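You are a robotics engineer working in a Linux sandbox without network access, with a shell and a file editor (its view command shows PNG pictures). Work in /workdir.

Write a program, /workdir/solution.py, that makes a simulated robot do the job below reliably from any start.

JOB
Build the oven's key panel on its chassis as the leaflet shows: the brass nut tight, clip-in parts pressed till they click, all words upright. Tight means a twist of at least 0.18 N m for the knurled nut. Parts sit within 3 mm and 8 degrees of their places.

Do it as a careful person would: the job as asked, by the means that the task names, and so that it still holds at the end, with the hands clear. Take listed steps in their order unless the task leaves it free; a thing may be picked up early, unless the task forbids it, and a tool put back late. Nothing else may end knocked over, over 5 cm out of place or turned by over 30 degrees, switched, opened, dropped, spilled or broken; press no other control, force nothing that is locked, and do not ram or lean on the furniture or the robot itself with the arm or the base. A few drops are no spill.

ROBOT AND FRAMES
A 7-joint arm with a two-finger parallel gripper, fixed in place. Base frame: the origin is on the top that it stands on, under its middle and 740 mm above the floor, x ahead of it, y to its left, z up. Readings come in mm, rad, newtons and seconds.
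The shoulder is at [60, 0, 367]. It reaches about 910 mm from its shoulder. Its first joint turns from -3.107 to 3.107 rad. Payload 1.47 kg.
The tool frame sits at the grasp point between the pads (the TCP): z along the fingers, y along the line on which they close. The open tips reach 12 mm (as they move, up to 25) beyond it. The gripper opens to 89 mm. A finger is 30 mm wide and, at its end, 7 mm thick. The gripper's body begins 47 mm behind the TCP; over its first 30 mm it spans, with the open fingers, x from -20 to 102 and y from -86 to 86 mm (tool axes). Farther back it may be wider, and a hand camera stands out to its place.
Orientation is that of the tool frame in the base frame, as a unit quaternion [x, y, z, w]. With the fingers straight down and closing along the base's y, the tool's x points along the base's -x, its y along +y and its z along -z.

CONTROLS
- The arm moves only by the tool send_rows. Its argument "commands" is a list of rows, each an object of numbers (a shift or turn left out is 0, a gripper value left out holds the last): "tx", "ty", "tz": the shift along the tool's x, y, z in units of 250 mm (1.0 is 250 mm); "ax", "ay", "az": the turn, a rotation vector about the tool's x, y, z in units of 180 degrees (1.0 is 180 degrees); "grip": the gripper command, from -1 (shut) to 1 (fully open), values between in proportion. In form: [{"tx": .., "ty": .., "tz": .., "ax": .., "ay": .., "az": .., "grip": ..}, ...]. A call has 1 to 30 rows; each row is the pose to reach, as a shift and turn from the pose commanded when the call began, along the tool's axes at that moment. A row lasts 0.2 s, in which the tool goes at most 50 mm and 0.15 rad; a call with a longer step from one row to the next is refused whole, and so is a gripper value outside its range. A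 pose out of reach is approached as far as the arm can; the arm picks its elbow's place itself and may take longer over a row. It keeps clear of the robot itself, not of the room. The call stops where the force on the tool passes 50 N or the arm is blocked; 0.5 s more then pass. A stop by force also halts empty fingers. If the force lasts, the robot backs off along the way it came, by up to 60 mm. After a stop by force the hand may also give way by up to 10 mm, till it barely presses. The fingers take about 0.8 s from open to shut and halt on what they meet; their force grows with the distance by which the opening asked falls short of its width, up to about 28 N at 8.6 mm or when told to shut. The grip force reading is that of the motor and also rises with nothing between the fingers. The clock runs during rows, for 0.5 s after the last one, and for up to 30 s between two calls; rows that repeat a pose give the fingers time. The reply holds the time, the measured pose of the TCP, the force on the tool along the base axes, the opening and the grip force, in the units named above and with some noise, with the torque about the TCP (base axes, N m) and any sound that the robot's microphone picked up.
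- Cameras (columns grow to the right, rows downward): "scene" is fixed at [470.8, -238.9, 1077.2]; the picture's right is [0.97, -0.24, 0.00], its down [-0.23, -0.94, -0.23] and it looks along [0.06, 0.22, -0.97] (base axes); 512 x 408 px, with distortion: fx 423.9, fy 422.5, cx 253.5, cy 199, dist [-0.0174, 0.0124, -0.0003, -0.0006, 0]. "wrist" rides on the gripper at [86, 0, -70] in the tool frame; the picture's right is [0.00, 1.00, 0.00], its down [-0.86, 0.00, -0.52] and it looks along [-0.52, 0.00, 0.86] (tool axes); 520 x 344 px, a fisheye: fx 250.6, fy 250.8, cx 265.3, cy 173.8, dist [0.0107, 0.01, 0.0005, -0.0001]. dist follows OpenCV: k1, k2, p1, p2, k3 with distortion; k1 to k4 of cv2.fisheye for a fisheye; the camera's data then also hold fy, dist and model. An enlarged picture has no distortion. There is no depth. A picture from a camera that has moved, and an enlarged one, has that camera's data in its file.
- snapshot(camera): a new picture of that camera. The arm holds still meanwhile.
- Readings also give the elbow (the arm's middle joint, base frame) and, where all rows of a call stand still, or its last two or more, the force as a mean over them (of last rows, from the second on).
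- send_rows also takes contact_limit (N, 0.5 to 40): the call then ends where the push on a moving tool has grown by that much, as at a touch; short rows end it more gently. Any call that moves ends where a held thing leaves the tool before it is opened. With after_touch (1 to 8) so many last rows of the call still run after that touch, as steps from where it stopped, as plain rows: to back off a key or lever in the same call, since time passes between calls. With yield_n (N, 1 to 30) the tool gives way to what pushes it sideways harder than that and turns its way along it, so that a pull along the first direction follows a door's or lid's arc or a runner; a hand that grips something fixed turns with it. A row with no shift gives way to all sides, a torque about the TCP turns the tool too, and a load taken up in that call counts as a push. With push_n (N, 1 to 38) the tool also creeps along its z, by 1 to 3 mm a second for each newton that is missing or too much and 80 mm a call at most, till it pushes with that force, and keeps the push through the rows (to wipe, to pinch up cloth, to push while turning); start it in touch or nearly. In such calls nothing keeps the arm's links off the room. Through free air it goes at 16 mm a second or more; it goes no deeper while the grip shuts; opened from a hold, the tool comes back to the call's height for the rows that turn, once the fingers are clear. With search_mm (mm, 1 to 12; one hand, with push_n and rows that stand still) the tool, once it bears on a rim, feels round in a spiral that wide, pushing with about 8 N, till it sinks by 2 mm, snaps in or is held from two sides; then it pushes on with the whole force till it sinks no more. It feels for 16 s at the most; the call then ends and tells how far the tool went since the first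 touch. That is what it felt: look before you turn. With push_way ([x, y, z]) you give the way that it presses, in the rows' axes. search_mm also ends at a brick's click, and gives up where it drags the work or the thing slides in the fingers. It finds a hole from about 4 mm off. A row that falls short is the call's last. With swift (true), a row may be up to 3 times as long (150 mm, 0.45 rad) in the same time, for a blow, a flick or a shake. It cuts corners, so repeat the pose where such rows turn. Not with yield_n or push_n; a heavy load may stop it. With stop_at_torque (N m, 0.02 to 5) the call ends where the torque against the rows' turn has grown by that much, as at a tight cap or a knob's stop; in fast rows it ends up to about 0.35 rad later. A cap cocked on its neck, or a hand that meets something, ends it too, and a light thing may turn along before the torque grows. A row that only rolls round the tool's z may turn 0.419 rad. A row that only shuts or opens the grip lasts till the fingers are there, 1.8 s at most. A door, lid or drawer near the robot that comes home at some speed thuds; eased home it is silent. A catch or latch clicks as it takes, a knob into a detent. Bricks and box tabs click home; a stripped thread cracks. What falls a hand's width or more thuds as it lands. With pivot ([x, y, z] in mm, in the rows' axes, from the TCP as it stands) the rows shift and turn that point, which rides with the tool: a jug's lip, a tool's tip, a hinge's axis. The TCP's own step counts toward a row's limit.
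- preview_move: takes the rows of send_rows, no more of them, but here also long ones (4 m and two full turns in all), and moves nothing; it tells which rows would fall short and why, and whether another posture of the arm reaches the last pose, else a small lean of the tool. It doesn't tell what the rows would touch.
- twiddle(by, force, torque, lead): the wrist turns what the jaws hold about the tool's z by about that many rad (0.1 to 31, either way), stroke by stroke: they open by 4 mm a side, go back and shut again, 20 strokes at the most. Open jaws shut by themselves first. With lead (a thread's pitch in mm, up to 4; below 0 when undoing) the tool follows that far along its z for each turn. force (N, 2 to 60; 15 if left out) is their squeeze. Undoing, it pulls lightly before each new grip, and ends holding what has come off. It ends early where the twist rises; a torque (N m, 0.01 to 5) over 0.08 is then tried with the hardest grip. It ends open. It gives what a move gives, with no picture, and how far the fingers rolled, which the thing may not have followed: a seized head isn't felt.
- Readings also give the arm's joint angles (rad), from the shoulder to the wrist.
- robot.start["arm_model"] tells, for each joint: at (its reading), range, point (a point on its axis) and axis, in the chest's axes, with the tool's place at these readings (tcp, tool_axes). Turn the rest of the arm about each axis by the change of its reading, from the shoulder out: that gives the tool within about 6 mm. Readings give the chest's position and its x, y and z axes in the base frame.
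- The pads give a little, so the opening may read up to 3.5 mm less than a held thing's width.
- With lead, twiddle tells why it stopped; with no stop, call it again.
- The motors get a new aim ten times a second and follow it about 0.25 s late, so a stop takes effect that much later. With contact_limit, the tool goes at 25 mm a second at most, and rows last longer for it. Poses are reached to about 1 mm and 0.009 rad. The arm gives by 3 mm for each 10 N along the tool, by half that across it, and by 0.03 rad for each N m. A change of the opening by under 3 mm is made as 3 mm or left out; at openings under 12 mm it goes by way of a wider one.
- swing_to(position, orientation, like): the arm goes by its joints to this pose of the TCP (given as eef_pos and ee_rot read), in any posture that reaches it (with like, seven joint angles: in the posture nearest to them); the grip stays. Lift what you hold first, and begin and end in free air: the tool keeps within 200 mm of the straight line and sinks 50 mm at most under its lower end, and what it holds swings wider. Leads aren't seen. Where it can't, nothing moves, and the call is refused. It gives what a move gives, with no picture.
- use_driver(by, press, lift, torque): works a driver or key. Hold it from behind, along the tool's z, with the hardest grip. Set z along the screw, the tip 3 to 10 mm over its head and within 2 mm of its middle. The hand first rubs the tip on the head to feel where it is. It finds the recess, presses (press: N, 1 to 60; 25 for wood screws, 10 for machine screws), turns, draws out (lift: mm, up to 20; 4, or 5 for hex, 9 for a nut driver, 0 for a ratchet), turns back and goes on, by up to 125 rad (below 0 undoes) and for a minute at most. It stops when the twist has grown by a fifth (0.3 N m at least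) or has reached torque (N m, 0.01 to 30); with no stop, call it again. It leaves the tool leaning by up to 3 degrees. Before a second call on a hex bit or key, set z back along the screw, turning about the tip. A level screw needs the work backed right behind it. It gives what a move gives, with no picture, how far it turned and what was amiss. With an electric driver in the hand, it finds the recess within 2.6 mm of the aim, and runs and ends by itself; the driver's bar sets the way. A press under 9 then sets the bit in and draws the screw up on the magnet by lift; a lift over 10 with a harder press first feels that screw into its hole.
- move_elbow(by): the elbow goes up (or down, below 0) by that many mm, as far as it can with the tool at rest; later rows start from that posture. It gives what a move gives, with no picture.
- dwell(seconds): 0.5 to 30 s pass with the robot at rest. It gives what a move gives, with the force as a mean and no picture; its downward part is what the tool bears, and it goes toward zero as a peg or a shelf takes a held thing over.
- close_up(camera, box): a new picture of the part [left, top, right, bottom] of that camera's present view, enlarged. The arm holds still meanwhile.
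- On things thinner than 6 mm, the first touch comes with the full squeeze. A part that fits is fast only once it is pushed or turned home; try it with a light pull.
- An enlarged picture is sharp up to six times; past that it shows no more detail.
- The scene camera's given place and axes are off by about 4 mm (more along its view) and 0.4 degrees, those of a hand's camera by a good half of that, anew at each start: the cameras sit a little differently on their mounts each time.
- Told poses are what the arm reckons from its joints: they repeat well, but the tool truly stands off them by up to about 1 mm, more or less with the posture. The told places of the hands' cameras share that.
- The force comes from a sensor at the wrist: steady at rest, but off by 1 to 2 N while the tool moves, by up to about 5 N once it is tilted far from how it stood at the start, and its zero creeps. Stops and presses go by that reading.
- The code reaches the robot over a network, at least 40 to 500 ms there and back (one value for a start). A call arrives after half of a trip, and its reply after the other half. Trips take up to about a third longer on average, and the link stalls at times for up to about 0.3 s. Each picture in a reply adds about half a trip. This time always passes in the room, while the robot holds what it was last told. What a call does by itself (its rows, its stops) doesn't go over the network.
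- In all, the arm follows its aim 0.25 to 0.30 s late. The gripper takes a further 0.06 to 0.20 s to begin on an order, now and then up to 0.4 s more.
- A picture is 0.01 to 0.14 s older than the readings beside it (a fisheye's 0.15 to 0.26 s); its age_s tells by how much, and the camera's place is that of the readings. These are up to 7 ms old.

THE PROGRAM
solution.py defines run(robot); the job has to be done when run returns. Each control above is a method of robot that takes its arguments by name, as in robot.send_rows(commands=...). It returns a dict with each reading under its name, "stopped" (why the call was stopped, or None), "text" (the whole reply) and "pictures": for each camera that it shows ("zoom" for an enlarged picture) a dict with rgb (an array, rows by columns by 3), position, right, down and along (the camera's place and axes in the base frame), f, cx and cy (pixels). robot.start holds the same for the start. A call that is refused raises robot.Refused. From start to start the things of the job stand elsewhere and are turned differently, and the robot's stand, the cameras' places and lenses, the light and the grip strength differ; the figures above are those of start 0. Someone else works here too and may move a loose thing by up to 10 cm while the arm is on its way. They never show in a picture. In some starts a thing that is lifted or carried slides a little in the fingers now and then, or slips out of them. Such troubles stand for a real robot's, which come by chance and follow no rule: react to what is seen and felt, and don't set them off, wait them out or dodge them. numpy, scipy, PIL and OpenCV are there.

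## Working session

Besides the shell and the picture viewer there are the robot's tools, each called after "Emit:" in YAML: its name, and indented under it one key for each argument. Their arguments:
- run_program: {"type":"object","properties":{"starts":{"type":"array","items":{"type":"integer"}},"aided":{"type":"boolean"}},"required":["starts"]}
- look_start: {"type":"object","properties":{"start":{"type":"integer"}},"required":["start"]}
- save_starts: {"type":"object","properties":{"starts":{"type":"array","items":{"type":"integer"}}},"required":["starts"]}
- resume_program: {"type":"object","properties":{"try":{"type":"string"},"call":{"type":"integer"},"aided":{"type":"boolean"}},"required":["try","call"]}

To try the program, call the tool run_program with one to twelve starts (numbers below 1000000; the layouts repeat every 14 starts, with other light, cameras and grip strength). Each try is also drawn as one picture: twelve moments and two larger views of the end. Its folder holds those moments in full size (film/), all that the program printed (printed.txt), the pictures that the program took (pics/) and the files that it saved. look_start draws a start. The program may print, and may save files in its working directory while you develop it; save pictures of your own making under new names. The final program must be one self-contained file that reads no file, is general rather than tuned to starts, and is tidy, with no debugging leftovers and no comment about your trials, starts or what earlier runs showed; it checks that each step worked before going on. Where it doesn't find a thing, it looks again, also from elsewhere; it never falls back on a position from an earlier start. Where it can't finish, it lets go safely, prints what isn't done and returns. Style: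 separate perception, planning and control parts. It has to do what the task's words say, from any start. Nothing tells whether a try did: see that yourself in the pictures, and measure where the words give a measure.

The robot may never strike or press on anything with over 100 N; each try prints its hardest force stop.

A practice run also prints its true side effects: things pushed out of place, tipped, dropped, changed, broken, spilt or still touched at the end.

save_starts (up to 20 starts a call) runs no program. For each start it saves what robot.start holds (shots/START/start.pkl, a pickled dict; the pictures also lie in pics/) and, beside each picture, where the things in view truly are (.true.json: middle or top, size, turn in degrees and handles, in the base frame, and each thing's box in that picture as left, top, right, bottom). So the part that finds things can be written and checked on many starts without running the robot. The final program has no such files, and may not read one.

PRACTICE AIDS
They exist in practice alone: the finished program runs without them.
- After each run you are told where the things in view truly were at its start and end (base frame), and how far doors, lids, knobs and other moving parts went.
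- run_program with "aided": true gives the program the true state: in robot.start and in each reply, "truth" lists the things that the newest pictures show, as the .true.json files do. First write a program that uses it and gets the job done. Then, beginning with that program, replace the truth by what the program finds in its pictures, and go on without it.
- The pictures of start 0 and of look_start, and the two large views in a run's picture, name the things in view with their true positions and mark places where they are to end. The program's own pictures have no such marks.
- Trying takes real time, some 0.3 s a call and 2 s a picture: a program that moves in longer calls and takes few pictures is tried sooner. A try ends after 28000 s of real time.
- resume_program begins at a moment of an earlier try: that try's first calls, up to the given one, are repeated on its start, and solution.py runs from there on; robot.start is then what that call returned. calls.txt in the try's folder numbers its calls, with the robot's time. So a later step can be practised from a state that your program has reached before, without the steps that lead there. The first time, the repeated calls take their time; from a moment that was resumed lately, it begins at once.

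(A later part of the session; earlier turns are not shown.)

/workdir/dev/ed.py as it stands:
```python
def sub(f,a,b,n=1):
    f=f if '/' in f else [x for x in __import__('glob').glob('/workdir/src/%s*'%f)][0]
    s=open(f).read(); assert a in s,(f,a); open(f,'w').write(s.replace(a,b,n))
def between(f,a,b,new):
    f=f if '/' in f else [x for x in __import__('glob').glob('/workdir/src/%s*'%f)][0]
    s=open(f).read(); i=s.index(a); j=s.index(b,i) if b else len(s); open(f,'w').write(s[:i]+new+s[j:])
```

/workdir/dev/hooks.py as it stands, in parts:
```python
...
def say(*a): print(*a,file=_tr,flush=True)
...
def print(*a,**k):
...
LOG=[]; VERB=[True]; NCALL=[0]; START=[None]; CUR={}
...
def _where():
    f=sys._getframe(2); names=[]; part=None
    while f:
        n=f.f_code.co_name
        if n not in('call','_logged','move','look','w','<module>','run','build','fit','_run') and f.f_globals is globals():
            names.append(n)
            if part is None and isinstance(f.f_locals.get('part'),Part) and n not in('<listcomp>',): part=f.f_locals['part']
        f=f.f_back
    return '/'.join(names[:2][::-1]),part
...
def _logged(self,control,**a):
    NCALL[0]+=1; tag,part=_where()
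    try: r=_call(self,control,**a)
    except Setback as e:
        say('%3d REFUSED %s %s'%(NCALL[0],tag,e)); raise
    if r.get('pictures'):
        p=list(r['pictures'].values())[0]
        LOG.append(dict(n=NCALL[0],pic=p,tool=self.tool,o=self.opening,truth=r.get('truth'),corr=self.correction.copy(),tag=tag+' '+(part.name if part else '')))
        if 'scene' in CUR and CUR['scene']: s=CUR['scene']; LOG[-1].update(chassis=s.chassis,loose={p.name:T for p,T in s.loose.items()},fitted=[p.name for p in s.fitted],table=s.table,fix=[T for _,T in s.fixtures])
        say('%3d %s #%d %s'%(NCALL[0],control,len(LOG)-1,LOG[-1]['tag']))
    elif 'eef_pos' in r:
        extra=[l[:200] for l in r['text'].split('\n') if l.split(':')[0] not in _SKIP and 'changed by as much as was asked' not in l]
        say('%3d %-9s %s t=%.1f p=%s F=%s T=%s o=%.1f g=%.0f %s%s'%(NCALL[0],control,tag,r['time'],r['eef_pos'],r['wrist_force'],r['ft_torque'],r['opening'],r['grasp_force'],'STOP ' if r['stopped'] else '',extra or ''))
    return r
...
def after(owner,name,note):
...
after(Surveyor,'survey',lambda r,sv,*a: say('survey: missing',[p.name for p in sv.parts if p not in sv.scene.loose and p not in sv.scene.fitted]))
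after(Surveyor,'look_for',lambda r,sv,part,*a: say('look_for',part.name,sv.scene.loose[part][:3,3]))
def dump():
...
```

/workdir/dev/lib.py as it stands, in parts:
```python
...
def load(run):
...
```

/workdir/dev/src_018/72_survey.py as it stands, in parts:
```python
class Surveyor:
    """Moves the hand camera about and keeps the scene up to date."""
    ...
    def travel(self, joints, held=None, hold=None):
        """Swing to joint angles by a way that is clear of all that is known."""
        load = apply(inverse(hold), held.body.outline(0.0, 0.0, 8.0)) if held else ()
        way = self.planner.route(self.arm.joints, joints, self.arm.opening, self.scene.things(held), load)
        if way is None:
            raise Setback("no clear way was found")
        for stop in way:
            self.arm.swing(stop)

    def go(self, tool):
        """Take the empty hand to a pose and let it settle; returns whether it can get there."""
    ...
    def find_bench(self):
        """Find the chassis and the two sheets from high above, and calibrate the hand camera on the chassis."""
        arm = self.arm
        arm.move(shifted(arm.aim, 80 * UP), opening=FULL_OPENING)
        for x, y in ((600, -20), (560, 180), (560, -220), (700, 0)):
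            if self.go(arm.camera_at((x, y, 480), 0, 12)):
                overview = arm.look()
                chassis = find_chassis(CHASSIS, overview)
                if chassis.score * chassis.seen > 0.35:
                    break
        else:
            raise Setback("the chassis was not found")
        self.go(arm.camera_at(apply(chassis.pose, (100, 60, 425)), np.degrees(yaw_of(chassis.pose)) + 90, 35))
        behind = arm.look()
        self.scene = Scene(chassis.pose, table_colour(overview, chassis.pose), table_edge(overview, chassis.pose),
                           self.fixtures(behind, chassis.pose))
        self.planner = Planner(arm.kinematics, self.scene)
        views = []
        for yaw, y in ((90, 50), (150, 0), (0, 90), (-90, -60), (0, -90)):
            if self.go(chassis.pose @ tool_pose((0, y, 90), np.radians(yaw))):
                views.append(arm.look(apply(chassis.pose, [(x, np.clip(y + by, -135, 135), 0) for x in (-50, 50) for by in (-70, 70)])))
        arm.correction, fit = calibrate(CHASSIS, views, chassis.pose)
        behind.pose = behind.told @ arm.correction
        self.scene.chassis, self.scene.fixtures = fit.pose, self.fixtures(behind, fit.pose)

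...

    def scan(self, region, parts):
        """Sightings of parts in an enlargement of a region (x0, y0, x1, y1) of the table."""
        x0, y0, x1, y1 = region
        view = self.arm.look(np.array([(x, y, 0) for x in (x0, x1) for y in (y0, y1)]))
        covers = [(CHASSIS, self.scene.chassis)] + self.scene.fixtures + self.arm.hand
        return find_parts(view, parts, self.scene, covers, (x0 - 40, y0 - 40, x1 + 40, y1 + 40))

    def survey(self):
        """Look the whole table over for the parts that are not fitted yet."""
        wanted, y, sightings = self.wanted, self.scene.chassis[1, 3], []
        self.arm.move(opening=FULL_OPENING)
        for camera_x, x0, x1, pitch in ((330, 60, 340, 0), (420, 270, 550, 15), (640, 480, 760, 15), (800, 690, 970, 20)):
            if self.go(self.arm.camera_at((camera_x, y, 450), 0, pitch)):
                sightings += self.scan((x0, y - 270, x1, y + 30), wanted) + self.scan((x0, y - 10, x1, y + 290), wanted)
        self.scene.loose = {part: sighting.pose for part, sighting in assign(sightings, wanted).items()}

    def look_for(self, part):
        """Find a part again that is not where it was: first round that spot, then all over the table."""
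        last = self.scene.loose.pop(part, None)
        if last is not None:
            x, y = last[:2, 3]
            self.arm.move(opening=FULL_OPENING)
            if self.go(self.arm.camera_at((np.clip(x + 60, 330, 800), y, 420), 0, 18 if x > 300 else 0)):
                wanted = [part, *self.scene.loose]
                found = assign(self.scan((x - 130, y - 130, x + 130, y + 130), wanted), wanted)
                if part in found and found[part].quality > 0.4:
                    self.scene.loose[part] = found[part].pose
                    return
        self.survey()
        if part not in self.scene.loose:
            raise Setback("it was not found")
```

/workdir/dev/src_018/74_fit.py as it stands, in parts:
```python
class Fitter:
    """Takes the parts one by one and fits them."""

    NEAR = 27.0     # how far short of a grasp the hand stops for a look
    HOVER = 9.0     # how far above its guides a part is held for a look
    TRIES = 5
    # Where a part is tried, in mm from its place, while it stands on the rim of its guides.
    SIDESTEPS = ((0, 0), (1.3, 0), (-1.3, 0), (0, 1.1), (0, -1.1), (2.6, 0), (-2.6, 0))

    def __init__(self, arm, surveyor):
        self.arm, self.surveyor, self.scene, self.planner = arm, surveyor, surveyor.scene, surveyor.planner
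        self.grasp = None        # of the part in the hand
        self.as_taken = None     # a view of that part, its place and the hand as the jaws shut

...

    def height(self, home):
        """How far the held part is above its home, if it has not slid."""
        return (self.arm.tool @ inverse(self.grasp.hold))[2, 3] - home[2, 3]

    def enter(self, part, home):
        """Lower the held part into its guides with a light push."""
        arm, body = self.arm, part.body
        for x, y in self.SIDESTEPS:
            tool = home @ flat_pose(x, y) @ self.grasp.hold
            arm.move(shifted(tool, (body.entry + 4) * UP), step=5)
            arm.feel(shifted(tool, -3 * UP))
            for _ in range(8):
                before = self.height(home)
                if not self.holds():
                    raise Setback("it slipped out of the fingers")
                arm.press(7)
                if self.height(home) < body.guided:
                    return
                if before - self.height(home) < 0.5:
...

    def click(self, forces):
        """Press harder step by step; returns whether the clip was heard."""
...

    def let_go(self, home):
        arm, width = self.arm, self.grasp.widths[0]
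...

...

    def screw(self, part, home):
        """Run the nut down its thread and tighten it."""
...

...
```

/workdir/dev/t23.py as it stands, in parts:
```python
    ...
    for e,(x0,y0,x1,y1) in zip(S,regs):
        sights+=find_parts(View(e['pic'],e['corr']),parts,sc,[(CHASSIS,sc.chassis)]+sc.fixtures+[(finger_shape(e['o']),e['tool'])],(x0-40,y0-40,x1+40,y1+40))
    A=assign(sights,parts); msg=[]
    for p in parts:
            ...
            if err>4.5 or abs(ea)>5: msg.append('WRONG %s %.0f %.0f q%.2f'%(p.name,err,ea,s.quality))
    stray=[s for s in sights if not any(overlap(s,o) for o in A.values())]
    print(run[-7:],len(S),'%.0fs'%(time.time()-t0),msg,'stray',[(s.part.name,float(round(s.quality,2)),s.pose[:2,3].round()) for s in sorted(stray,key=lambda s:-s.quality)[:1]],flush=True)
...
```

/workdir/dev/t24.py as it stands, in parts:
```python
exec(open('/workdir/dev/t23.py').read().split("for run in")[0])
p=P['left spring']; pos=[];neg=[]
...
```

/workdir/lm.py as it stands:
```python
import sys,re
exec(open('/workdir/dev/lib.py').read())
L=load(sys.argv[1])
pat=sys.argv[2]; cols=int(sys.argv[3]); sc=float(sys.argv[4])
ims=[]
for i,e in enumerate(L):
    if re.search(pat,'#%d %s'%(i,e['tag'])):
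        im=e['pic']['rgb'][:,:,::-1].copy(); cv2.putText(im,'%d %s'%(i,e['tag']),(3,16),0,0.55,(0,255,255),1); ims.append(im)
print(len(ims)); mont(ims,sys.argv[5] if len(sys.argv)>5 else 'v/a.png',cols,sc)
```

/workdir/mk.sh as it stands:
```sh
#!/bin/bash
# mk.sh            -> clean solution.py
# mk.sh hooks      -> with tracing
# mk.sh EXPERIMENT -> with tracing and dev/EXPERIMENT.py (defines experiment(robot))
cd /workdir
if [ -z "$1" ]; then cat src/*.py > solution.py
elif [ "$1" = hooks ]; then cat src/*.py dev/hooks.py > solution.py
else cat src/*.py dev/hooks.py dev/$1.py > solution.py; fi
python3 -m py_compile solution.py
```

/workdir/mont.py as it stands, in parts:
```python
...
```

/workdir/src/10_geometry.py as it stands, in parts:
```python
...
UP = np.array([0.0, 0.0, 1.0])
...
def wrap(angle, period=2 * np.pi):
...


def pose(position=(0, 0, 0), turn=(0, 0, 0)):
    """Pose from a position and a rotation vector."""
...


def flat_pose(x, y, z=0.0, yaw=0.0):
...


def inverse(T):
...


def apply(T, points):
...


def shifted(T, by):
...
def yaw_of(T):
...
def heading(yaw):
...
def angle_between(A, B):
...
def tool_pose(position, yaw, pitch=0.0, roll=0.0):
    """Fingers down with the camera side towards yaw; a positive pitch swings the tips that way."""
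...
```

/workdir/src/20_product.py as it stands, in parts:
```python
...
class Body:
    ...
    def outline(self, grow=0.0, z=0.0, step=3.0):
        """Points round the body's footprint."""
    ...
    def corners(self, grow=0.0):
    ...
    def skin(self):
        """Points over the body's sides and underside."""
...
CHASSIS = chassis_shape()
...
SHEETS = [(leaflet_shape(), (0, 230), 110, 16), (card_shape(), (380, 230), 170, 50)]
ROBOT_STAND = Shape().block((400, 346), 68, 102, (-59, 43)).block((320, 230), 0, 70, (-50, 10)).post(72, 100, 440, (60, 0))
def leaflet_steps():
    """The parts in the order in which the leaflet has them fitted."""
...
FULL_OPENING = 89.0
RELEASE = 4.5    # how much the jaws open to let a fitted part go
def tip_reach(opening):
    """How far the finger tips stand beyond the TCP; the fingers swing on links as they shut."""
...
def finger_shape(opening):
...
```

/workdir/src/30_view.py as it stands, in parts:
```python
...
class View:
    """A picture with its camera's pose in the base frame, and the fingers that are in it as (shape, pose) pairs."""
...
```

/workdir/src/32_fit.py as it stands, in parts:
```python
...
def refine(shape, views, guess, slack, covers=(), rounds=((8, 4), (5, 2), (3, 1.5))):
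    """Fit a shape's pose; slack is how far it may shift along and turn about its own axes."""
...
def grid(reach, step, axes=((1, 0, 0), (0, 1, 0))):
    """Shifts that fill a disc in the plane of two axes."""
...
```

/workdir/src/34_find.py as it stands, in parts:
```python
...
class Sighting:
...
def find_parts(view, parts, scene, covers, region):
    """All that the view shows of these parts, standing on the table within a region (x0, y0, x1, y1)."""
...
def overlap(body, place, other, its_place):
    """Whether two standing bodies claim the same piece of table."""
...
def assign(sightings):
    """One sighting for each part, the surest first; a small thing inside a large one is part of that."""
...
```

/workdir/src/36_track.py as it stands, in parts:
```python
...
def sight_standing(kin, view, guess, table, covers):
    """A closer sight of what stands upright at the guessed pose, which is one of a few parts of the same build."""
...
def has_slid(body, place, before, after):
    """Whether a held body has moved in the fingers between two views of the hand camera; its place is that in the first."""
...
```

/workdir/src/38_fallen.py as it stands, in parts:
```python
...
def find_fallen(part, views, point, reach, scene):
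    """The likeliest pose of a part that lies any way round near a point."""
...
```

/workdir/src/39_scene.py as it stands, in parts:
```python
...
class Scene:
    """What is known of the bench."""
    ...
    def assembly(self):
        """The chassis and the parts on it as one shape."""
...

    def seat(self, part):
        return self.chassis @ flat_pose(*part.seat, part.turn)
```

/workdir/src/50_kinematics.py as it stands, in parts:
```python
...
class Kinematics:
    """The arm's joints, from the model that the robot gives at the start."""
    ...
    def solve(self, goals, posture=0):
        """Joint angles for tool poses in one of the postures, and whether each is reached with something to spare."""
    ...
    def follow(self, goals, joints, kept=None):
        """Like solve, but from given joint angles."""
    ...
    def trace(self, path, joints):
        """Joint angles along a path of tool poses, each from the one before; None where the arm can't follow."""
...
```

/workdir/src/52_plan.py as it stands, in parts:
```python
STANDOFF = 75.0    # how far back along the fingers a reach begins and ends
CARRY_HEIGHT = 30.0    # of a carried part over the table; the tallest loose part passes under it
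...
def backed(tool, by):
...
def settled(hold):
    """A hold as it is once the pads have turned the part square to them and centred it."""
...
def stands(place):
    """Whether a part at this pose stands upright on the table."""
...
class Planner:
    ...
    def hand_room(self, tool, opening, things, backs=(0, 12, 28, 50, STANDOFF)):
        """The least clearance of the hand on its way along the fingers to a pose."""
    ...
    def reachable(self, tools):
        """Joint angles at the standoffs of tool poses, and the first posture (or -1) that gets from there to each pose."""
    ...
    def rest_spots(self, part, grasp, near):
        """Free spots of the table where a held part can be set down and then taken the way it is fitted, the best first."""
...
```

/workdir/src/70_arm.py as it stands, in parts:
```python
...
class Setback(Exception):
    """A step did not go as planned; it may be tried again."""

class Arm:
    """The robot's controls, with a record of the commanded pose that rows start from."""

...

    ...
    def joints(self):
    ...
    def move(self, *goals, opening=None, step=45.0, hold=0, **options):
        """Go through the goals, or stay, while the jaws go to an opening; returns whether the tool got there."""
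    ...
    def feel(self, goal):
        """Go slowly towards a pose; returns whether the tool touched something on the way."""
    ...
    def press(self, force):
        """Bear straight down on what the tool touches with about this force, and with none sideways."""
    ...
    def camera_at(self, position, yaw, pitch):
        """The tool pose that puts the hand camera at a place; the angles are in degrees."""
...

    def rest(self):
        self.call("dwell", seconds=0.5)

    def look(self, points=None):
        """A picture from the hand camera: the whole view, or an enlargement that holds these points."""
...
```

```bash
cd /workdir && python3 - <<'E'
import sys; sys.path.insert(0,'dev')
from ed import *
sub('70','''class Arm:
''','''class Impasse(Exception):
    """The job can't be taken further."""


class Arm:
''')
sub('70','''    def rest(self):''','''    def camera_on(self, point, distance, yaw, pitch):
        """The tool pose that aims the hand camera at a point."""
        along = (self.camera_at(point, yaw, pitch) @ self.mount)[:3, 2]
        return self.camera_at(point - distance * along, yaw, pitch)

    def rest(self):''')
sub('72','raise Setback("the chassis was not found")','raise Impasse("the chassis was not found")')
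sub('72',"load = apply(inverse(hold), held.body.outline(0.0, 0.0, 8.0)) if held else ()","load = apply(inverse(hold), held.body.skin()) if held else ()")
between('72','    def scan(self, region',None,'''    def scan(self, region, parts):
        """Sightings of parts that stand in a region (x0, y0, x1, y1) of the table."""
        x0, y0, x1, y1 = region
        view = self.arm.look(np.array([(x, y, 0) for x in (x0, x1) for y in (y0, y1)]))
        covers = [(CHASSIS, self.scene.chassis)] + self.scene.fixtures
        return find_parts(view, parts, self.scene, covers, (x0 - 40, y0 - 40, x1 + 40, y1 + 40))

    def survey(self, asides=(0, 90, -90)):
        """Look the whole table over for the parts that are not fitted yet; again from the sides while one is in doubt."""
        wanted, y, sightings = self.wanted, self.scene.chassis[1, 3], []
        self.arm.move(opening=FULL_OPENING)
        for aside in asides:
            for camera_x, x0, x1, pitch in ((330, 60, 340, 0), (420, 270, 550, 15), (640, 480, 760, 15), (800, 690, 970, 20)):
                if self.go(self.arm.camera_at((camera_x, y + aside, 450), 0, pitch)):
                    sightings += self.scan((x0, y - 270, x1, y + 30), wanted) + self.scan((x0, y - 10, x1, y + 290), wanted)
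            found = assign(sightings)
            if all(part in found and found[part].quality > 0.4 for part in wanted):
                break
        self.scene.loose = {part: sighting.pose for part, sighting in found.items()}
        return found

    def scan_round(self, part, point):
        """A sighting of a part that stands on the table not far from a point, or None."""
        x, y, _ = point
        if not self.go(self.arm.camera_at((np.clip(x + 60, 330, 800), y, 420), 0, 18 if x > 300 else 0)):
            return None
        known = [Sighting(other, place, 0.6, True) for other, place in self.scene.loose.items() if other.body is part.body]
        return assign(known + self.scan((x - 130, y - 130, x + 130, y + 130), [part, *self.scene.loose])).get(part)

    def hunt(self, part, point, reach=60):
        """A sighting of a part that lies any way round near a point, from views on up to four sides, or None."""
        point, reach, views = np.r_[point[:2], 18.0], reach + 0.3 * max(part.body.size), []
        for side in (-90, 0, 90, 180):
            for pitch, turn in itertools.product((-6, 10, 24, 45), (0, 25, -25)):
                if self.go(self.arm.camera_on(point, 215, side + turn, pitch)):
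                    views.append(self.arm.look(point + grid(reach + 12, 12)))
                    break
        if len(views) < 2:
            return None
        sighting = find_fallen(part, views, point, reach, self.scene)
        if stands(sighting.pose):
            sighting.pose = flat_pose(*sighting.pose[:2, 3], 0, yaw_of(sighting.pose))
        return sighting

    def searches(self, part, last, fallen):
        """Ever wider looks for a part: round its last place, all over the table, and on the chassis."""
        standing = lambda sighting: sighting if sighting and sighting.sure else None
        if last is not None:
            if not fallen:
                yield standing(self.scan_round(part, last[:3, 3]))
            yield self.hunt(part, last[:3, 3])
        seen = self.survey((0, 90)).get(part)
        if seen:
            yield self.hunt(part, seen.pose[:3, 3], 25) if fallen or not seen.sure else seen
        around = [] if last is None else [last[:3, 3] + 100 * heading(turn) for turn in np.arange(6) * np.pi / 3]
        for point in around + [apply(self.scene.chassis, (0, y, 0)) for y in (-85, 0, 85)]:
            yield self.hunt(part, point)

    def look_for(self, part, fallen):
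        """Find a part again that is not where it was; returns whether its print was read."""
        last, best = self.scene.loose.pop(part, None), None
        self.arm.move(opening=FULL_OPENING)
        for sighting in self.searches(part, last, fallen):
            best = sighting if sighting and (not best or sighting.quality > best.quality) else best
            if best and best.quality > 0.42:
                break
        if not best or best.quality < 0.3:
            raise Impasse(f"the {part.name} was not found")
        self.scene.loose[part] = best.pose
        return best.legible
''')
between('74','    TRIES = 5','    def height(self','''    TRIES = 24      # how often a part may be taken, set down or sought
    # Where a part is tried, in mm from its place, while it stands on the rim of its guides.
    SIDESTEPS = ((0, 0), (1.3, 0), (-1.3, 0), (0, 1.1), (0, -1.1), (2.6, 0), (-2.6, 0))

    def __init__(self, arm, surveyor):
        self.arm, self.surveyor, self.scene, self.planner = arm, surveyor, surveyor.scene, surveyor.planner
        self.grasp = None        # of the part in the hand
        self.as_taken = None     # its place and a view of it as the jaws shut
        self.doubt = None        # "moved" or "fallen", where the part in work has to be looked for
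        self.read = False        # its print was read when it was last looked for
        self.failed = []         # tool poses of the grasps that were tried on it in vain

    def fit(self, part):
        """Bring a part home, starting over after a setback."""
        self.doubt, self.read, self.failed = None, False, []
        for _ in range(self.TRIES):
            try:
                self.advance(part)
            except Setback as setback:
                print(f"{part.name}: {setback}")
                if self.grasp and not self.holds():
                    self.release(part, self.arm.tool @ inverse(self.grasp.hold), "fallen")
                self.withdraw(part)
            if part in self.scene.fitted:
                return
        if self.holds():
            self.give_up(part)
        raise Impasse(f"the {part.name} could not be fitted")

    def advance(self, part):
        """Do the next thing that a part needs."""
        if self.grasp:
            self.set_down(part)
        elif self.doubt or part not in self.scene.loose:
            self.read, self.doubt = self.surveyor.look_for(part, self.doubt == "fallen"), None
        elif self.scene.in_guides(part):
            self.finish(part)
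        elif self.take(part) and self.grasp.direct:
            self.insert(part, self.line_up(part))

    def holds(self):
        return self.grasp is not None and self.grasp.widths[0] - 4 < self.arm.opening < self.grasp.widths[1] + 1.5

    def check_hold(self):
        if not self.holds():
            raise Setback("it slipped out of the fingers")

    def release(self, part, place, doubt=None):
        """Note that a part is out of the hand, and about where."""
        self.grasp, self.scene.loose[part], self.doubt, self.read = None, place, doubt, False

    def withdraw(self, part):
        """Take a low hand straight up, or back along the fingers where that has more room."""
        arm, things = self.arm, self.scene.things(part)
        if arm.tool[2, 3] < 125:
            ways = (shifted(arm.aim, STANDOFF * UP), backed(arm.aim, STANDOFF))
            arm.move(max(ways, key=lambda tool: self.planner.hand_room(tool, arm.opening, things, (0,))), step=20)

    def give_up(self, part):
        """Free the hand: on a free spot if it can, or else on what is under it."""
        try:
            self.set_down(part)
        except Setback:
            self.arm.feel(shifted(self.arm.aim, (12 - self.arm.tool[2, 3]) * UP))
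            self.arm.move(opening=min(self.arm.opening + RELEASE, FULL_OPENING))

    def sight(self, part):
        """A close look at a part that stands on the table; where it is another of its build, the two trade places."""
        scene, guess = self.scene, self.scene.loose[part]
        view = self.arm.look(apply(guess, part.body.corners(14)))
        kin = [part] + [other for other in self.surveyor.wanted if other.body is part.body and other is not part]
        sighting = sight_standing(kin, view, guess, scene.table, scene.things(part))
        if sighting.quality < 0.3:
            self.doubt = "moved"
            raise Setback("it is not where it was seen")
        if not (sighting.legible or self.read):
            self.doubt = "fallen"
            raise Setback("its print can't be read")
        if sighting.part is not part:
            scene.loose[part] = scene.loose.get(sighting.part, guess)
        scene.loose[sighting.part] = sighting.pose
        return sighting.part is part

    def take(self, part):
        """Pick a part up; returns False where a close look shows that it has to be reached in another way."""
        arm, biases = self.arm, [(tool, 6.0) for tool in self.failed]
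        grasp = planned = self.planner.grasp(part, arm.joints, biases)
        if planned is None:
            self.doubt = "fallen"
            raise Setback("no way to take it was found")
        self.failed.append(planned.tool)
        if planned.opening < arm.opening - 3:
            arm.move(opening=planned.opening)
        self.surveyor.travel(planned.joints)
        arm.move(backed(planned.tool, self.NEAR), opening=planned.opening, hold=2)
        if stands(planned.place):
            grasp = self.sight(part) and self.planner.grasp(part, arm.joints, biases + [(planned.tool, -4.0)])
        taken = bool(grasp) and angle_between(planned.tool, grasp.tool) < 0.3
        if taken:
            self.close_on(part, grasp)
        else:
            arm.move(backed(planned.tool, STANDOFF), step=25)
        self.failed.pop()
        return taken

    def close_on(self, part, grasp):
        """Go the last stretch to a grasp, shut the jaws and lift the part a little."""
        arm = self.arm
        if arm.move(backed(grasp.tool, self.NEAR - 2), grasp.tool, opening=grasp.opening, step=5, contact_limit=5):
            arm.move(opening=0)
            self.grasp = grasp
        if not self.holds():
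            arm.move(opening=grasp.opening)
            self.release(part, grasp.place, "fallen")
            raise Setback("the jaws did not get it")
        del self.scene.loose[part]
        if stands(grasp.place):
            grasp.hold = settled(inverse(grasp.place) @ arm.tool)
        if grasp.direct:
            place = arm.tool @ inverse(grasp.hold)
            self.as_taken = (place, arm.look(apply(place, part.body.corners(8))))
        arm.move(shifted(arm.aim, 15 * UP), step=8)
        self.check_hold()

    def carry(self, part, goal):
        """Take the held part to a pose: low, so that it would not fall far, or by a swing where there is no such way."""
        arm, hold = self.arm, self.grasp.hold
        for _ in range(2):
            path = self.planner.carry(part, self.grasp, arm.joints, arm.aim @ inverse(hold), goal)
            arrived = path is not None and arm.move(path[0], *path[:-1], path[-2], path[-1], hold=2)
            self.check_hold()
            if arrived:
                return
            self.withdraw(part)
            self.check_hold()
        self.surveyor.travel(self.planner.reachable([backed(goal @ hold, -CARRY_HEIGHT)])[0][0], part, hold)
        arm.move(goal @ hold, step=20, hold=2)
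        self.check_hold()

    def set_down(self, part):
        """Put the held part on a free spot of the table, upright or a quarter turn nearer to that."""
        arm, grasp, blocked = self.arm, self.grasp, []
        for spot in self.planner.rest_spots(part, grasp, (arm.aim @ inverse(grasp.hold))[:3, 3] * (1, 1, 0)):
            if any(np.linalg.norm(spot[:3, 3] - point) < 50 for point in blocked):
                continue
            let_go, lying = (spot @ place for place in grasp.landing)
            self.carry(part, shifted(let_go, CARRY_HEIGHT * UP))
            arm.feel(shifted(let_go @ grasp.hold, -8 * UP))
            self.check_hold()
            if self.height(let_go) < 13:
                arm.move(opening=min(grasp.widths[1] + 9, FULL_OPENING))
                self.release(part, lying, None if stands(grasp.place) else "fallen")
                arm.move(backed(arm.aim, STANDOFF), step=25)
                return
            blocked.append(spot[:3, 3])
            arm.move(shifted(arm.aim, 15 * UP))
        raise Setback("no free spot was found to set it down")

    def line_up(self, part):
        """Hold a part over its place, see that it sits in the fingers as it did, and return where its home is."""
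        arm, scene, seat = self.arm, self.scene, self.scene.seat(part)
        self.carry(part, shifted(seat, (part.body.entry + self.HOVER) * UP))
        held = arm.tool @ inverse(self.grasp.hold)
        view = arm.look(np.r_[apply(held, part.body.corners(8)), apply(seat, part.body.corners(22))])
        if has_slid(part.body, *self.as_taken, view):
            raise Setback("it slid in the fingers")
        fit = refine(scene.assembly(), [view], scene.chassis, (0.7, 0.7, 0.1, 0.001, 0.001, 0.001), [(part.body.solid, held)])
        return shifted(seat, np.clip(0.7 * (fit.pose @ inverse(scene.chassis) @ seat - seat)[:3, 3], -0.7, 0.7) * (1, 1, 0))

''')
sub('74','''                before = self.height(home)
                if not self.holds():
                    raise Setback("it slipped out of the fingers")
''','''                before = self.height(home)
                self.check_hold()
''')
between('74','    def let_go(self','    def screw(','''    def let_go(self, part, home):
        arm, tool = self.arm, home @ self.grasp.hold
        arm.press(1)
        arm.move(opening=self.grasp.widths[0] + RELEASE)
        self.release(part, home, "fallen")
        arm.move(shifted(arm.aim, 10 * UP), shifted(tool, 45 * UP), step=15, hold=1)

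    def prodding(self, part):
        """The tool pose with the shut finger tips on a part that is home."""
        height, turn = part.body.prod
        return self.scene.chassis @ flat_pose(*part.seat) @ tool_pose((0, 0, height + tip_reach(0)), turn)

    def prod(self, part):
        """Press a part that stands in its guides with the shut finger tips, till it clicks or is felt to be home."""
        arm, tool = self.arm, self.prodding(part)
        arm.heard.clear()
        arm.move(shifted(tool, 45 * UP), shifted(tool, 16 * UP), opening=0, step=12)
        arm.feel(shifted(tool, -4 * UP))
        clicked = self.click((15, 27, 38, 38))
        arm.press(4)
        level = arm.tool[2, 3] - tool[2, 3]
        arm.move(shifted(tool, 45 * UP), step=15)
        if not clicked and abs(level) > 1.0:
            raise Setback("it did not click")

''')
between('74','''        self.grasp = None
        arm.move(shifted(arm.aim, 45 * UP), step=15, hold=1)''',None,'''        self.release(part, home, "fallen")
        arm.move(shifted(arm.aim, 45 * UP), step=15, hold=1)
        if not tight:
            raise Setback("it did not come tight")
        self.tight = True

    def insert(self, part, home):
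        self.arm.heard.clear()
        self.enter(part, home)
        if part.joint == "thread":
            self.screw(part, home)
        else:
            clicked = part.joint == "rest" or self.click((14, 19, 23, 23))
            self.let_go(part, home)
            if not clicked:
                self.prod(part)
        self.confirm(part)

    def confirm(self, part):
        """See that a part that was let go is on its place."""
        scene, seat = self.scene, self.scene.seat(part)
        view = self.arm.look(apply(seat, part.body.corners(16)))
        fit = refine(part.body.shape, [view], seat, (0.7, 0.7, 0.3, 0.005, 0.005, 0.01), scene.things(part))
        if fit.score < 0.36 or np.linalg.norm((fit.pose - seat)[:3, 3]) > 2.5:
            raise Setback("it is not seen on its place")
        scene.mark_fitted(part)
        self.arm.move(shifted(self.arm.aim, 30 * UP))

    def finish(self, part):
        """Make sure of a part that was found in its guides."""
        if part.joint == "clip":
            self.doubt = "fallen"
            self.surveyor.travel(self.planner.reachable([self.prodding(part)])[0][0])
            self.prod(part)
            self.withdraw(part)
        self.scene.mark_fitted(part)


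def build(arm, surveyor):
    fitter = Fitter(arm, surveyor)
    for part in surveyor.wanted:
        fitter.fit(part)


def run(robot):
    arm = Arm(robot)
    surveyor = Surveyor(arm, leaflet_steps())
    try:
        surveyor.find_bench()
        surveyor.survey()
        build(arm, surveyor)
    except (Setback, Impasse) as reason:
        print(f"Stopped: {reason}")
    arm.move(shifted(arm.aim, max(200 - arm.tool[2, 3], 5) * UP))
    left = [part.name for part in surveyor.wanted]
    print("Not done: " + ", ".join(left) if left else "The key panel is built.")
''')
sub('74',"        self.tight = True\n","        self.tight = True\n")
sub('74',"        self.failed = []         # tool","        self.tight = False       # the nut has taken its torque\n        self.failed = []         # tool")
sub('74',"elif self.scene.in_guides(part):","elif self.scene.in_guides(part) and (part.joint != \"thread\" or self.tight):")
sub('39','''    def seat(self, part):
        return self.chassis @ flat_pose(*part.seat, part.turn)
''','''    def seat(self, part):
        return self.chassis @ flat_pose(*part.seat, part.turn)

    def in_guides(self, part):
        """Whether a loose part is on its place, the right way round, and needs a push at the most."""
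        offset = inverse(self.seat(part)) @ self.loose[part]
        turn = 0.0 if part.body.round else wrap(yaw_of(offset), np.pi * (1 + part.worded))
        upright = (abs(offset[2, 2]) if part.body.either_end else offset[2, 2]) > 0.98
        x, y, z = apply(offset, part.body.centre) - part.body.centre
        return upright and abs(turn) < 0.12 and np.hypot(x, y) < 2.8 and z < (part.body.guided + 0.5 if part.joint == "clip" else 2.0)

    def mark_fitted(self, part):
        del self.loose[part]
        self.fitted.append(part)
''')
sub('dev/hooks.py',"'move','look','w',","'move','look','w','advance','searches',")
sub('dev/hooks.py',"after(Surveyor,'look_for',lambda r,sv,part,*a: say('look_for',part.name,sv.scene.loose[part][:3,3]))","""after(Surveyor,'look_for',lambda r,sv,part,*a: say('look_for',part.name,sv.scene.loose[part][:3,3],'up',sv.scene.loose[part][2,:3],r))
def _hunted(r,part,views,point,reach,scene):
    LOG[-1].update(hunt=dict(part=part.name,n=len(views),point=point,reach=reach,pose=r.pose,q=r.quality))
    say('  hunt',part.name,len(views),'at',point,'q %.2f'%r.quality,r.legible,'centre',apply(r.pose,part.body.centre),'up',r.pose[2,:3])
after(None,'find_fallen',_hunted)
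after(Planner,'carry',lambda r,pl,part,g,j,s,goal: say('  carry',None if r is None else (len(r),'%.0f mm'%np.linalg.norm(np.diff(r[:,:2,3],axis=0),axis=1).sum(),'top %.0f'%(r@inverse(g.hold))[:,2,3].max()),j))""")
sub('dev/hooks.py',"table=s.table,fix=[T for _,T in s.fixtures])\n        say","table=s.table,edge=s.edge,fix=[T for _,T in s.fixtures])\n        say")
sub('dev/t23.py',"View(e['pic'],e['corr']),parts,sc,[(CHASSIS,sc.chassis)]+sc.fixtures+[(finger_shape(e['o']),e['tool'])],","View(e['pic'],e['corr'],[(finger_shape(e['o']),e['tool'])]),parts,sc,[(CHASSIS,sc.chassis)]+sc.fixtures,")
sub('dev/t23.py',"assign(sights,parts)","assign(sights)")
sub('dev/t23.py',"overlap(s,o)","overlap(s.part.body,s.pose,o.part.body,o.pose)")
E
./mk.sh hooks && (timeout 560 python3 dev/t23.py '018_start4[2-7]' > /tmp/a.txt 2>&1 & timeout 560 python3 dev/t23.py '018_start[45][89014]' > /tmp/b.txt 2>&1; wait; cat /tmp/a.txt /tmp/b.txt)
```

```text
start42 8 18s ['WRONG black cap 1 5 q0.72'] stray [('black cap', 0.38, array([472., -38.]))]
start43 8 17s ['illegible orange cap 0.47'] stray [('black cap', 0.32, array([226.,  62.]))]
start44 8 18s ['WRONG display board 5 -0 q0.49'] stray [('black cap', 0.32, array([425.,  89.]))]
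start45 8 17s ['WRONG purple cap 2 -7 q0.56'] stray [('left spring', 0.31, array([530., 110.]))]
start46 8 20s ['illegible black cap 0.36', 'WRONG black cap 2 -88 q0.36'] stray [('white cap', 0.37, array([ 402., -194.]))]
start47 8 17s [] stray [('black cap', 0.43, array([587., -35.]))]
{'beeper': (0.46, 0.54), 'switch board': (0.68, 0.8), 'display board': (0.46, 0.54), 'scale ring': (0.46, 0.54), 'left spring': (0.59, 0.63), 'right spring': (0.4, 0.57), 'knurled nut': (0.53, 0.59), 'key frame': (0.63, 0.72), 'display cover': (0.8, 0.83), 'blue cap': (0.78, 0.86), 'orange cap': (0.47, 0.83), 'yellow cap': (0.62, 0.9), 'white cap': (0.74, 0.86), 'purple cap': (0.56, 0.75), 'black cap': (0.36, 0.74), 'START key': (0.46, 0.71), 'STOP key': (0.53, 0.8), 'OPEN key': (0.66, 0.89), 'timer knob': (0.74, 0.85)}
start44 8 19s ['WRONG display board 5 -0 q0.49'] stray [('black cap', 0.32, array([425.,  89.]))]
start48 8 18s [] stray [('black cap', 0.37, array([821.,  62.]))]
start49 8 18s [] stray [('white cap', 0.37, array([406.,   6.]))]
start50 8 19s [] stray [('white cap', 0.37, array([771., -25.]))]
start51 8 20s [] stray [('left spring', 0.25, array([812.,  44.]))]
start54 8 18s ['illegible display board 0.57', 'WRONG display board 3 -179 q0.57', 'MISSING yellow cap'] stray [('white cap', 0.36, array([606., -73.]))]
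{'beeper': (0.52, 0.62), 'switch board': (0.7, 0.88), 'display board': (0.49, 0.66), 'scale ring': (0.46, 0.59), 'left spring': (0.44, 0.68), 'right spring': (0.35, 0.59), 'knurled nut': (0.45, 0.64), 'key frame': (0.58, 0.81), 'display cover': (0.8, 0.84), 'blue cap': (0.82, 0.86), 'orange cap': (0.41, 0.84), 'yellow cap': (0.62, 0.84), 'white cap': (0.83, 0.93), 'purple cap': (0.56, 0.76), 'black cap': (0.62, 0.78), 'START key': (0.6, 0.77), 'STOP key': (0.78, 0.83), 'OPEN key': (0.78, 0.81), 'timer knob': (0.7, 0.81)}
```

```bash
cd /workdir && python3 - <<'E'
import sys; sys.path.insert(0,'dev')
from ed import *
sub('72',"if all(part in found and found[part].quality > 0.4 for part in wanted):","if all(part in found and found[part].sure for part in wanted):")
E
python3 lm.py 018_start54 '^#([7-9]|1[0-4]) ' 4 0.75; grep -E "survey:|sight yellow" runs/018_start54/trace.txt
```

```text
8
survey: missing []
307 close_up #64 take/sight yellow cap
  sight yellow cap  q 0.71 True [-0.75 -0.32] 3.2 at [605.73 -73.17  -0.04]
```

View /workdir/v/a.png

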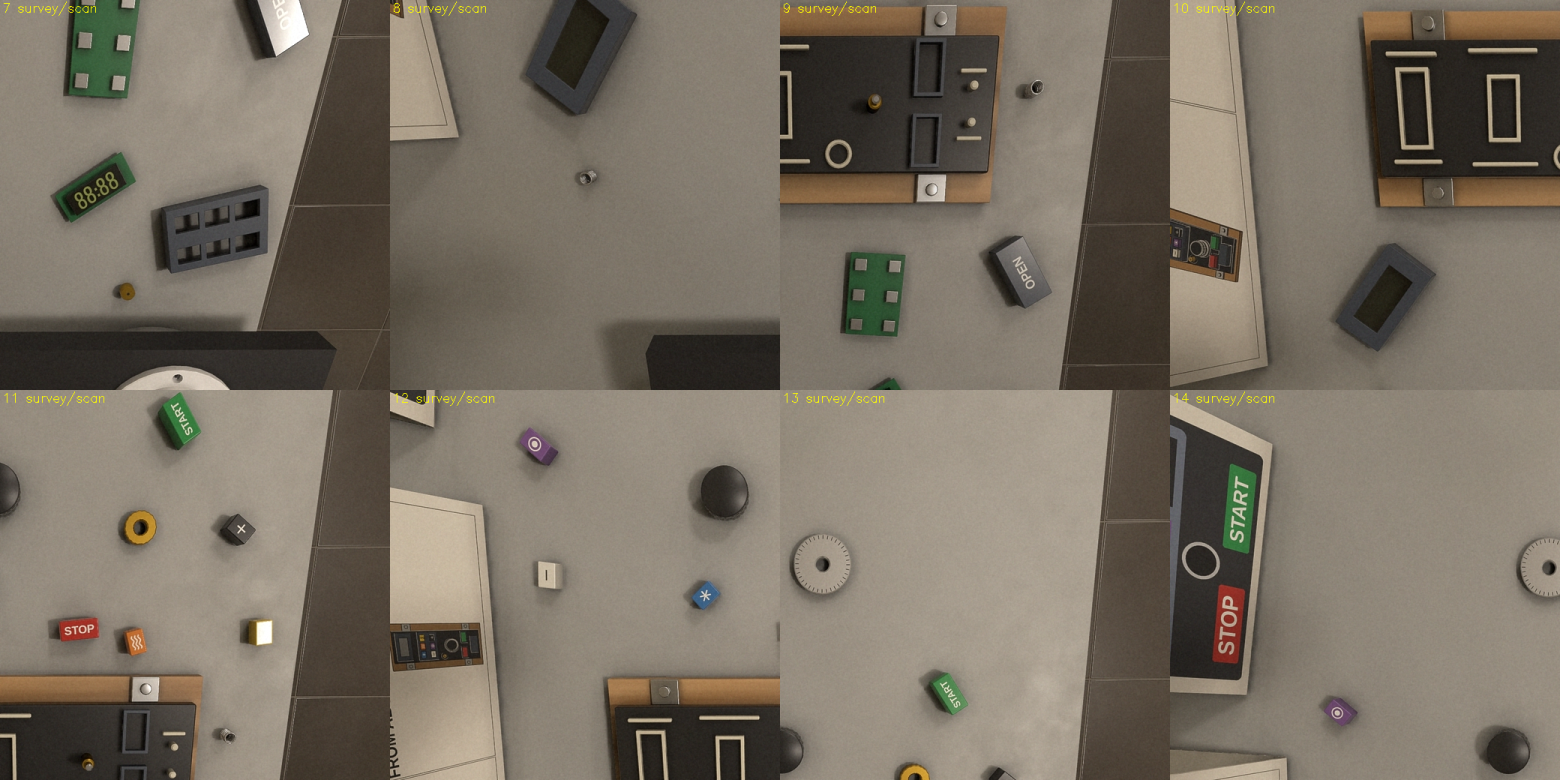

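```bash
cd /workdir && cat > dev/t25.py <<'E'
exec(open('/workdir/dev/lib.py').read())
import time
def world(run,k=0):
    parts=leaflet_steps(); P={p.name:p for p in parts}
    d=pickle.load(open('%s/state%d.pkl'%(run,k),'rb')); kin=Kinematics(d['start'])
    sc=Scene(d['chassis'],d['table'],-224.0,list(zip([ROBOT_STAND]+[s[0] for s in SHEETS],d['fix'])),{P[k]:T for k,T in d['loose'].items()},[P[k] for k in d['fitted']])
    return parts,sc,kin,Planner(kin,sc)
def do_carry(pl,part,g,goal,msg):
    t=time.time(); start=shifted(g.place,15*UP); j=pl.kinematics.follow((start@g.hold)[None],g.joints[None])[0][0]
    path=pl.carry(part,g,j,start,goal)
    if path is None:
        msg.append('second'); start=backed(start@g.hold,75)@inverse(g.hold); j=pl.kinematics.follow((start@g.hold)[None],g.joints[None])[0][0]
        path=pl.carry(part,g,j,start,goal)
    if path is None: msg.append('NO PATH %.1fs'%(time.time()-t)); return pl.reachable([goal@g.hold])[0][0]
    A=pl.kinematics.trace(path,j)
    msg.append('%d rows %.0fmm top %.0f q2 %.1f q4 %.1f %.1fs'%(len(path),np.linalg.norm(np.diff(path[:,:2,3],axis=0),axis=1).sum(),(path@inverse(g.hold))[:,2,3].max(),A[-1,2],A[-1,4],time.time()-t))
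    return A[-1]
def job(pl,part,j,msg):
    sc=pl.scene
    for _ in range(5):
        t=time.time(); g=pl.grasp(part,j)
        if g is None: msg.append('NO GRASP'); return j
        msg.append('| %s c%.1f p%.0f %.1fs'%('D' if g.direct else 'I',g.cost,np.degrees(np.arcsin(g.tool[2,0])),time.time()-t)); sc.loose.pop(part)
        if g.direct: return do_carry(pl,part,g,shifted(sc.seat(part),(part.body.entry+9)*UP),msg)
        t=time.time(); spot=next(pl.rest_spots(part,g,g.place[:3,3]*(1,1,0)),None)
        if spot is None: msg.append('NO SPOT'); return j
        msg.append('spot %.1fs p%.0f'%(time.time()-t,np.degrees(np.arcsin((g.landing[0]@g.hold)[2,0]))))
        j=do_carry(pl,part,g,shifted(spot@g.landing[0],30*UP),msg); sc.loose[part]=spot@g.landing[1]
    msg.append('LOOP'); return j
if __name__=='__main__':
  for run in sorted(glob.glob('/workdir/runs/'+sys.argv[1])):
    parts,sc,kin,pl=world(run); j=kin.solve(tool_pose((500,0,250),0))[0][0]; print(run[-7:])
    for part in parts:
        if part not in sc.loose: continue
        msg=[]; at=sc.loose[part][:2,3].round(); j=job(pl,part,j,msg); sc.loose.pop(part,None); sc.fitted.append(part)
        s=' '.join(msg)
        if len(sys.argv)>2 or 'NO' in s or 'LOOP' in s or 'second' in s: print('  ',part.name,at,s,flush=True)
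E
timeout 500 python3 dev/t25.py 018_start54 v
```

```text
start54
   beeper [151.  30.] | I c18.3 p55 5.0s spot 0.5s p55 second 21 rows 136mm top 58 q2 1.0 q4 0.8 1.1s | D c1.2 p0 0.1s 28 rows 216mm top 40 q2 -0.6 q4 0.7 0.1s
   switch board [353.  67.] | D c0.3 p-0 0.2s 10 rows 172mm top 45 q2 0.0 q4 -0.0 0.1s
   display board [249.  64.] | I c12.2 p-12 0.2s spot 0.8s p-12 6 rows 54mm top 30 q2 0.0 q4 -0.1 0.0s | D c0.8 p0 0.1s 23 rows 246mm top 40 q2 -0.4 q4 0.5 0.1s
   scale ring [867. 113.] | I c13.6 p35 0.5s spot 0.2s p35 8 rows 116mm top 30 q2 0.2 q4 0.5 0.0s | D c0.6 p0 0.1s 27 rows 256mm top 60 q2 -0.4 q4 0.5 0.1s
   left spring [259. 271.] | D c0.2 p-0 0.1s 18 rows 367mm top 45 q2 -0.0 q4 0.0 0.1s
   right spring [514. -54.] | D c0.1 p-0 0.1s 6 rows 53mm top 45 q2 0.0 q4 -0.0 0.0s
   knurled nut [690.  33.] | D c0.4 p-0 0.1s 11 rows 194mm top 60 q2 -0.2 q4 0.2 0.1s
   key frame [210. -44.] | I c18.7 p-20 1.1s spot 1.4s p-20 8 rows 116mm top 30 q2 0.2 q4 0.5 0.0s | D c0.6 p0 0.1s 19 rows 243mm top 45 q2 0.3 q4 -0.3 0.1s
   display cover [354. 257.] | D c0.4 p0 0.1s 12 rows 152mm top 50 q2 0.1 q4 -0.1 0.1s
   blue cap [639. 165.] | D c0.3 p-0 0.1s 16 rows 166mm top 51 q2 0.2 q4 -0.2 0.1s
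   orange cap [599.  33.] | D c0.3 p0 0.1s 10 rows 165mm top 60 q2 -0.0 q4 0.0 0.1s
   yellow cap [606. -73.] | D c0.3 p-0 0.1s 16 rows 324mm top 60 q2 0.0 q4 -0.0 0.1s
   white cap [656. 294.] | D c0.4 p0 0.1s 14 rows 272mm top 60 q2 0.0 q4 -0.0 0.1s
   purple cap [751. 291.] | I c12.1 p15 0.1s spot 0.1s p15 6 rows 50mm top 30 q2 0.0 q4 0.2 0.0s | D c0.3 p0 0.1s 15 rows 260mm top 60 q2 -0.2 q4 0.2 0.1s
   black cap [687. -45.] | D c0.6 p0 0.1s 15 rows 288mm top 60 q2 -0.2 q4 0.2 0.1s
   START key [763.   7.] | D c0.6 p0 0.2s 15 rows 240mm top 40 q2 -0.1 q4 0.1 0.1s
   STOP key [609.  82.] | D c0.8 p-0 0.0s 19 rows 150mm top 50 q2 0.3 q4 -0.3 0.1s
   OPEN key [373. -59.] | D c0.5 p0 0.2s 12 rows 155mm top 50 q2 -0.1 q4 0.1 0.1s
   timer knob [716. 148.] | D c0.6 p0 0.2s 15 rows 232mm top 61 q2 -0.2 q4 0.2 0.1s
```

```bash
cd /workdir && ./mk.sh hooks && (timeout 560 python3 dev/t25.py '018_start4*' > /tmp/a.txt 2>&1 & timeout 560 python3 dev/t25.py '018_start5*' > /tmp/b.txt 2>&1; wait; cat /tmp/a.txt /tmp/b.txt)
```

```text
start42
start43
   switch board [185. 197.] | I c14.6 p-20 0.7s spot 0.1s p-20 second 4 rows 31mm top 85 q2 -0.0 q4 -0.1 0.2s | D c0.2 p0 0.1s 16 rows 245mm top 40 q2 -0.2 q4 0.3 0.1s
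start44
start45
   switch board [161. 120.] | I c22.0 p55 2.3s spot 2.4s p55 second 23 rows 489mm top 60 q2 0.6 q4 0.3 1.3s | D c0.4 p0 0.1s 36 rows 297mm top 40 q2 -0.6 q4 0.7 0.1s
start46
   switch board [179. 183.] | I c16.8 p-20 1.3s spot 0.3s p-20 second 20 rows 390mm top 85 q2 -0.5 q4 -0.1 0.7s | D c0.3 p0 0.1s 15 rows 236mm top 45 q2 -0.2 q4 0.2 0.1s
start47
   display board [180. 238.] | I c20.3 p-12 1.7s spot 0.7s p-12 second NO PATH 0.6s | D c0.8 p0 0.1s 19 rows 188mm top 40 q2 0.3 q4 -0.3 0.1s
   right spring [ 156. -138.] | I c12.2 p-20 0.5s spot 2.6s p-20 second 9 rows 144mm top 85 q2 0.1 q4 -0.3 0.3s | D c0.2 p0 0.1s 10 rows 174mm top 50 q2 0.1 q4 -0.1 0.0s
   OPEN key [157.  40.] | I c18.9 p55 1.9s spot 5.3s p55 second 16 rows 200mm top 58 q2 0.4 q4 -1.9 1.0s | D c1.1 p0 0.1s 11 rows 184mm top 50 q2 -0.1 q4 0.1 0.1s
start48
start49
start50
start51
start53
start54
   beeper [151.  30.] | I c18.3 p55 4.8s spot 0.5s p55 second 21 rows 136mm top 58 q2 1.0 q4 0.8 1.1s | D c1.2 p0 0.1s 28 rows 216mm top 40 q2 -0.6 q4 0.7 0.1s
```

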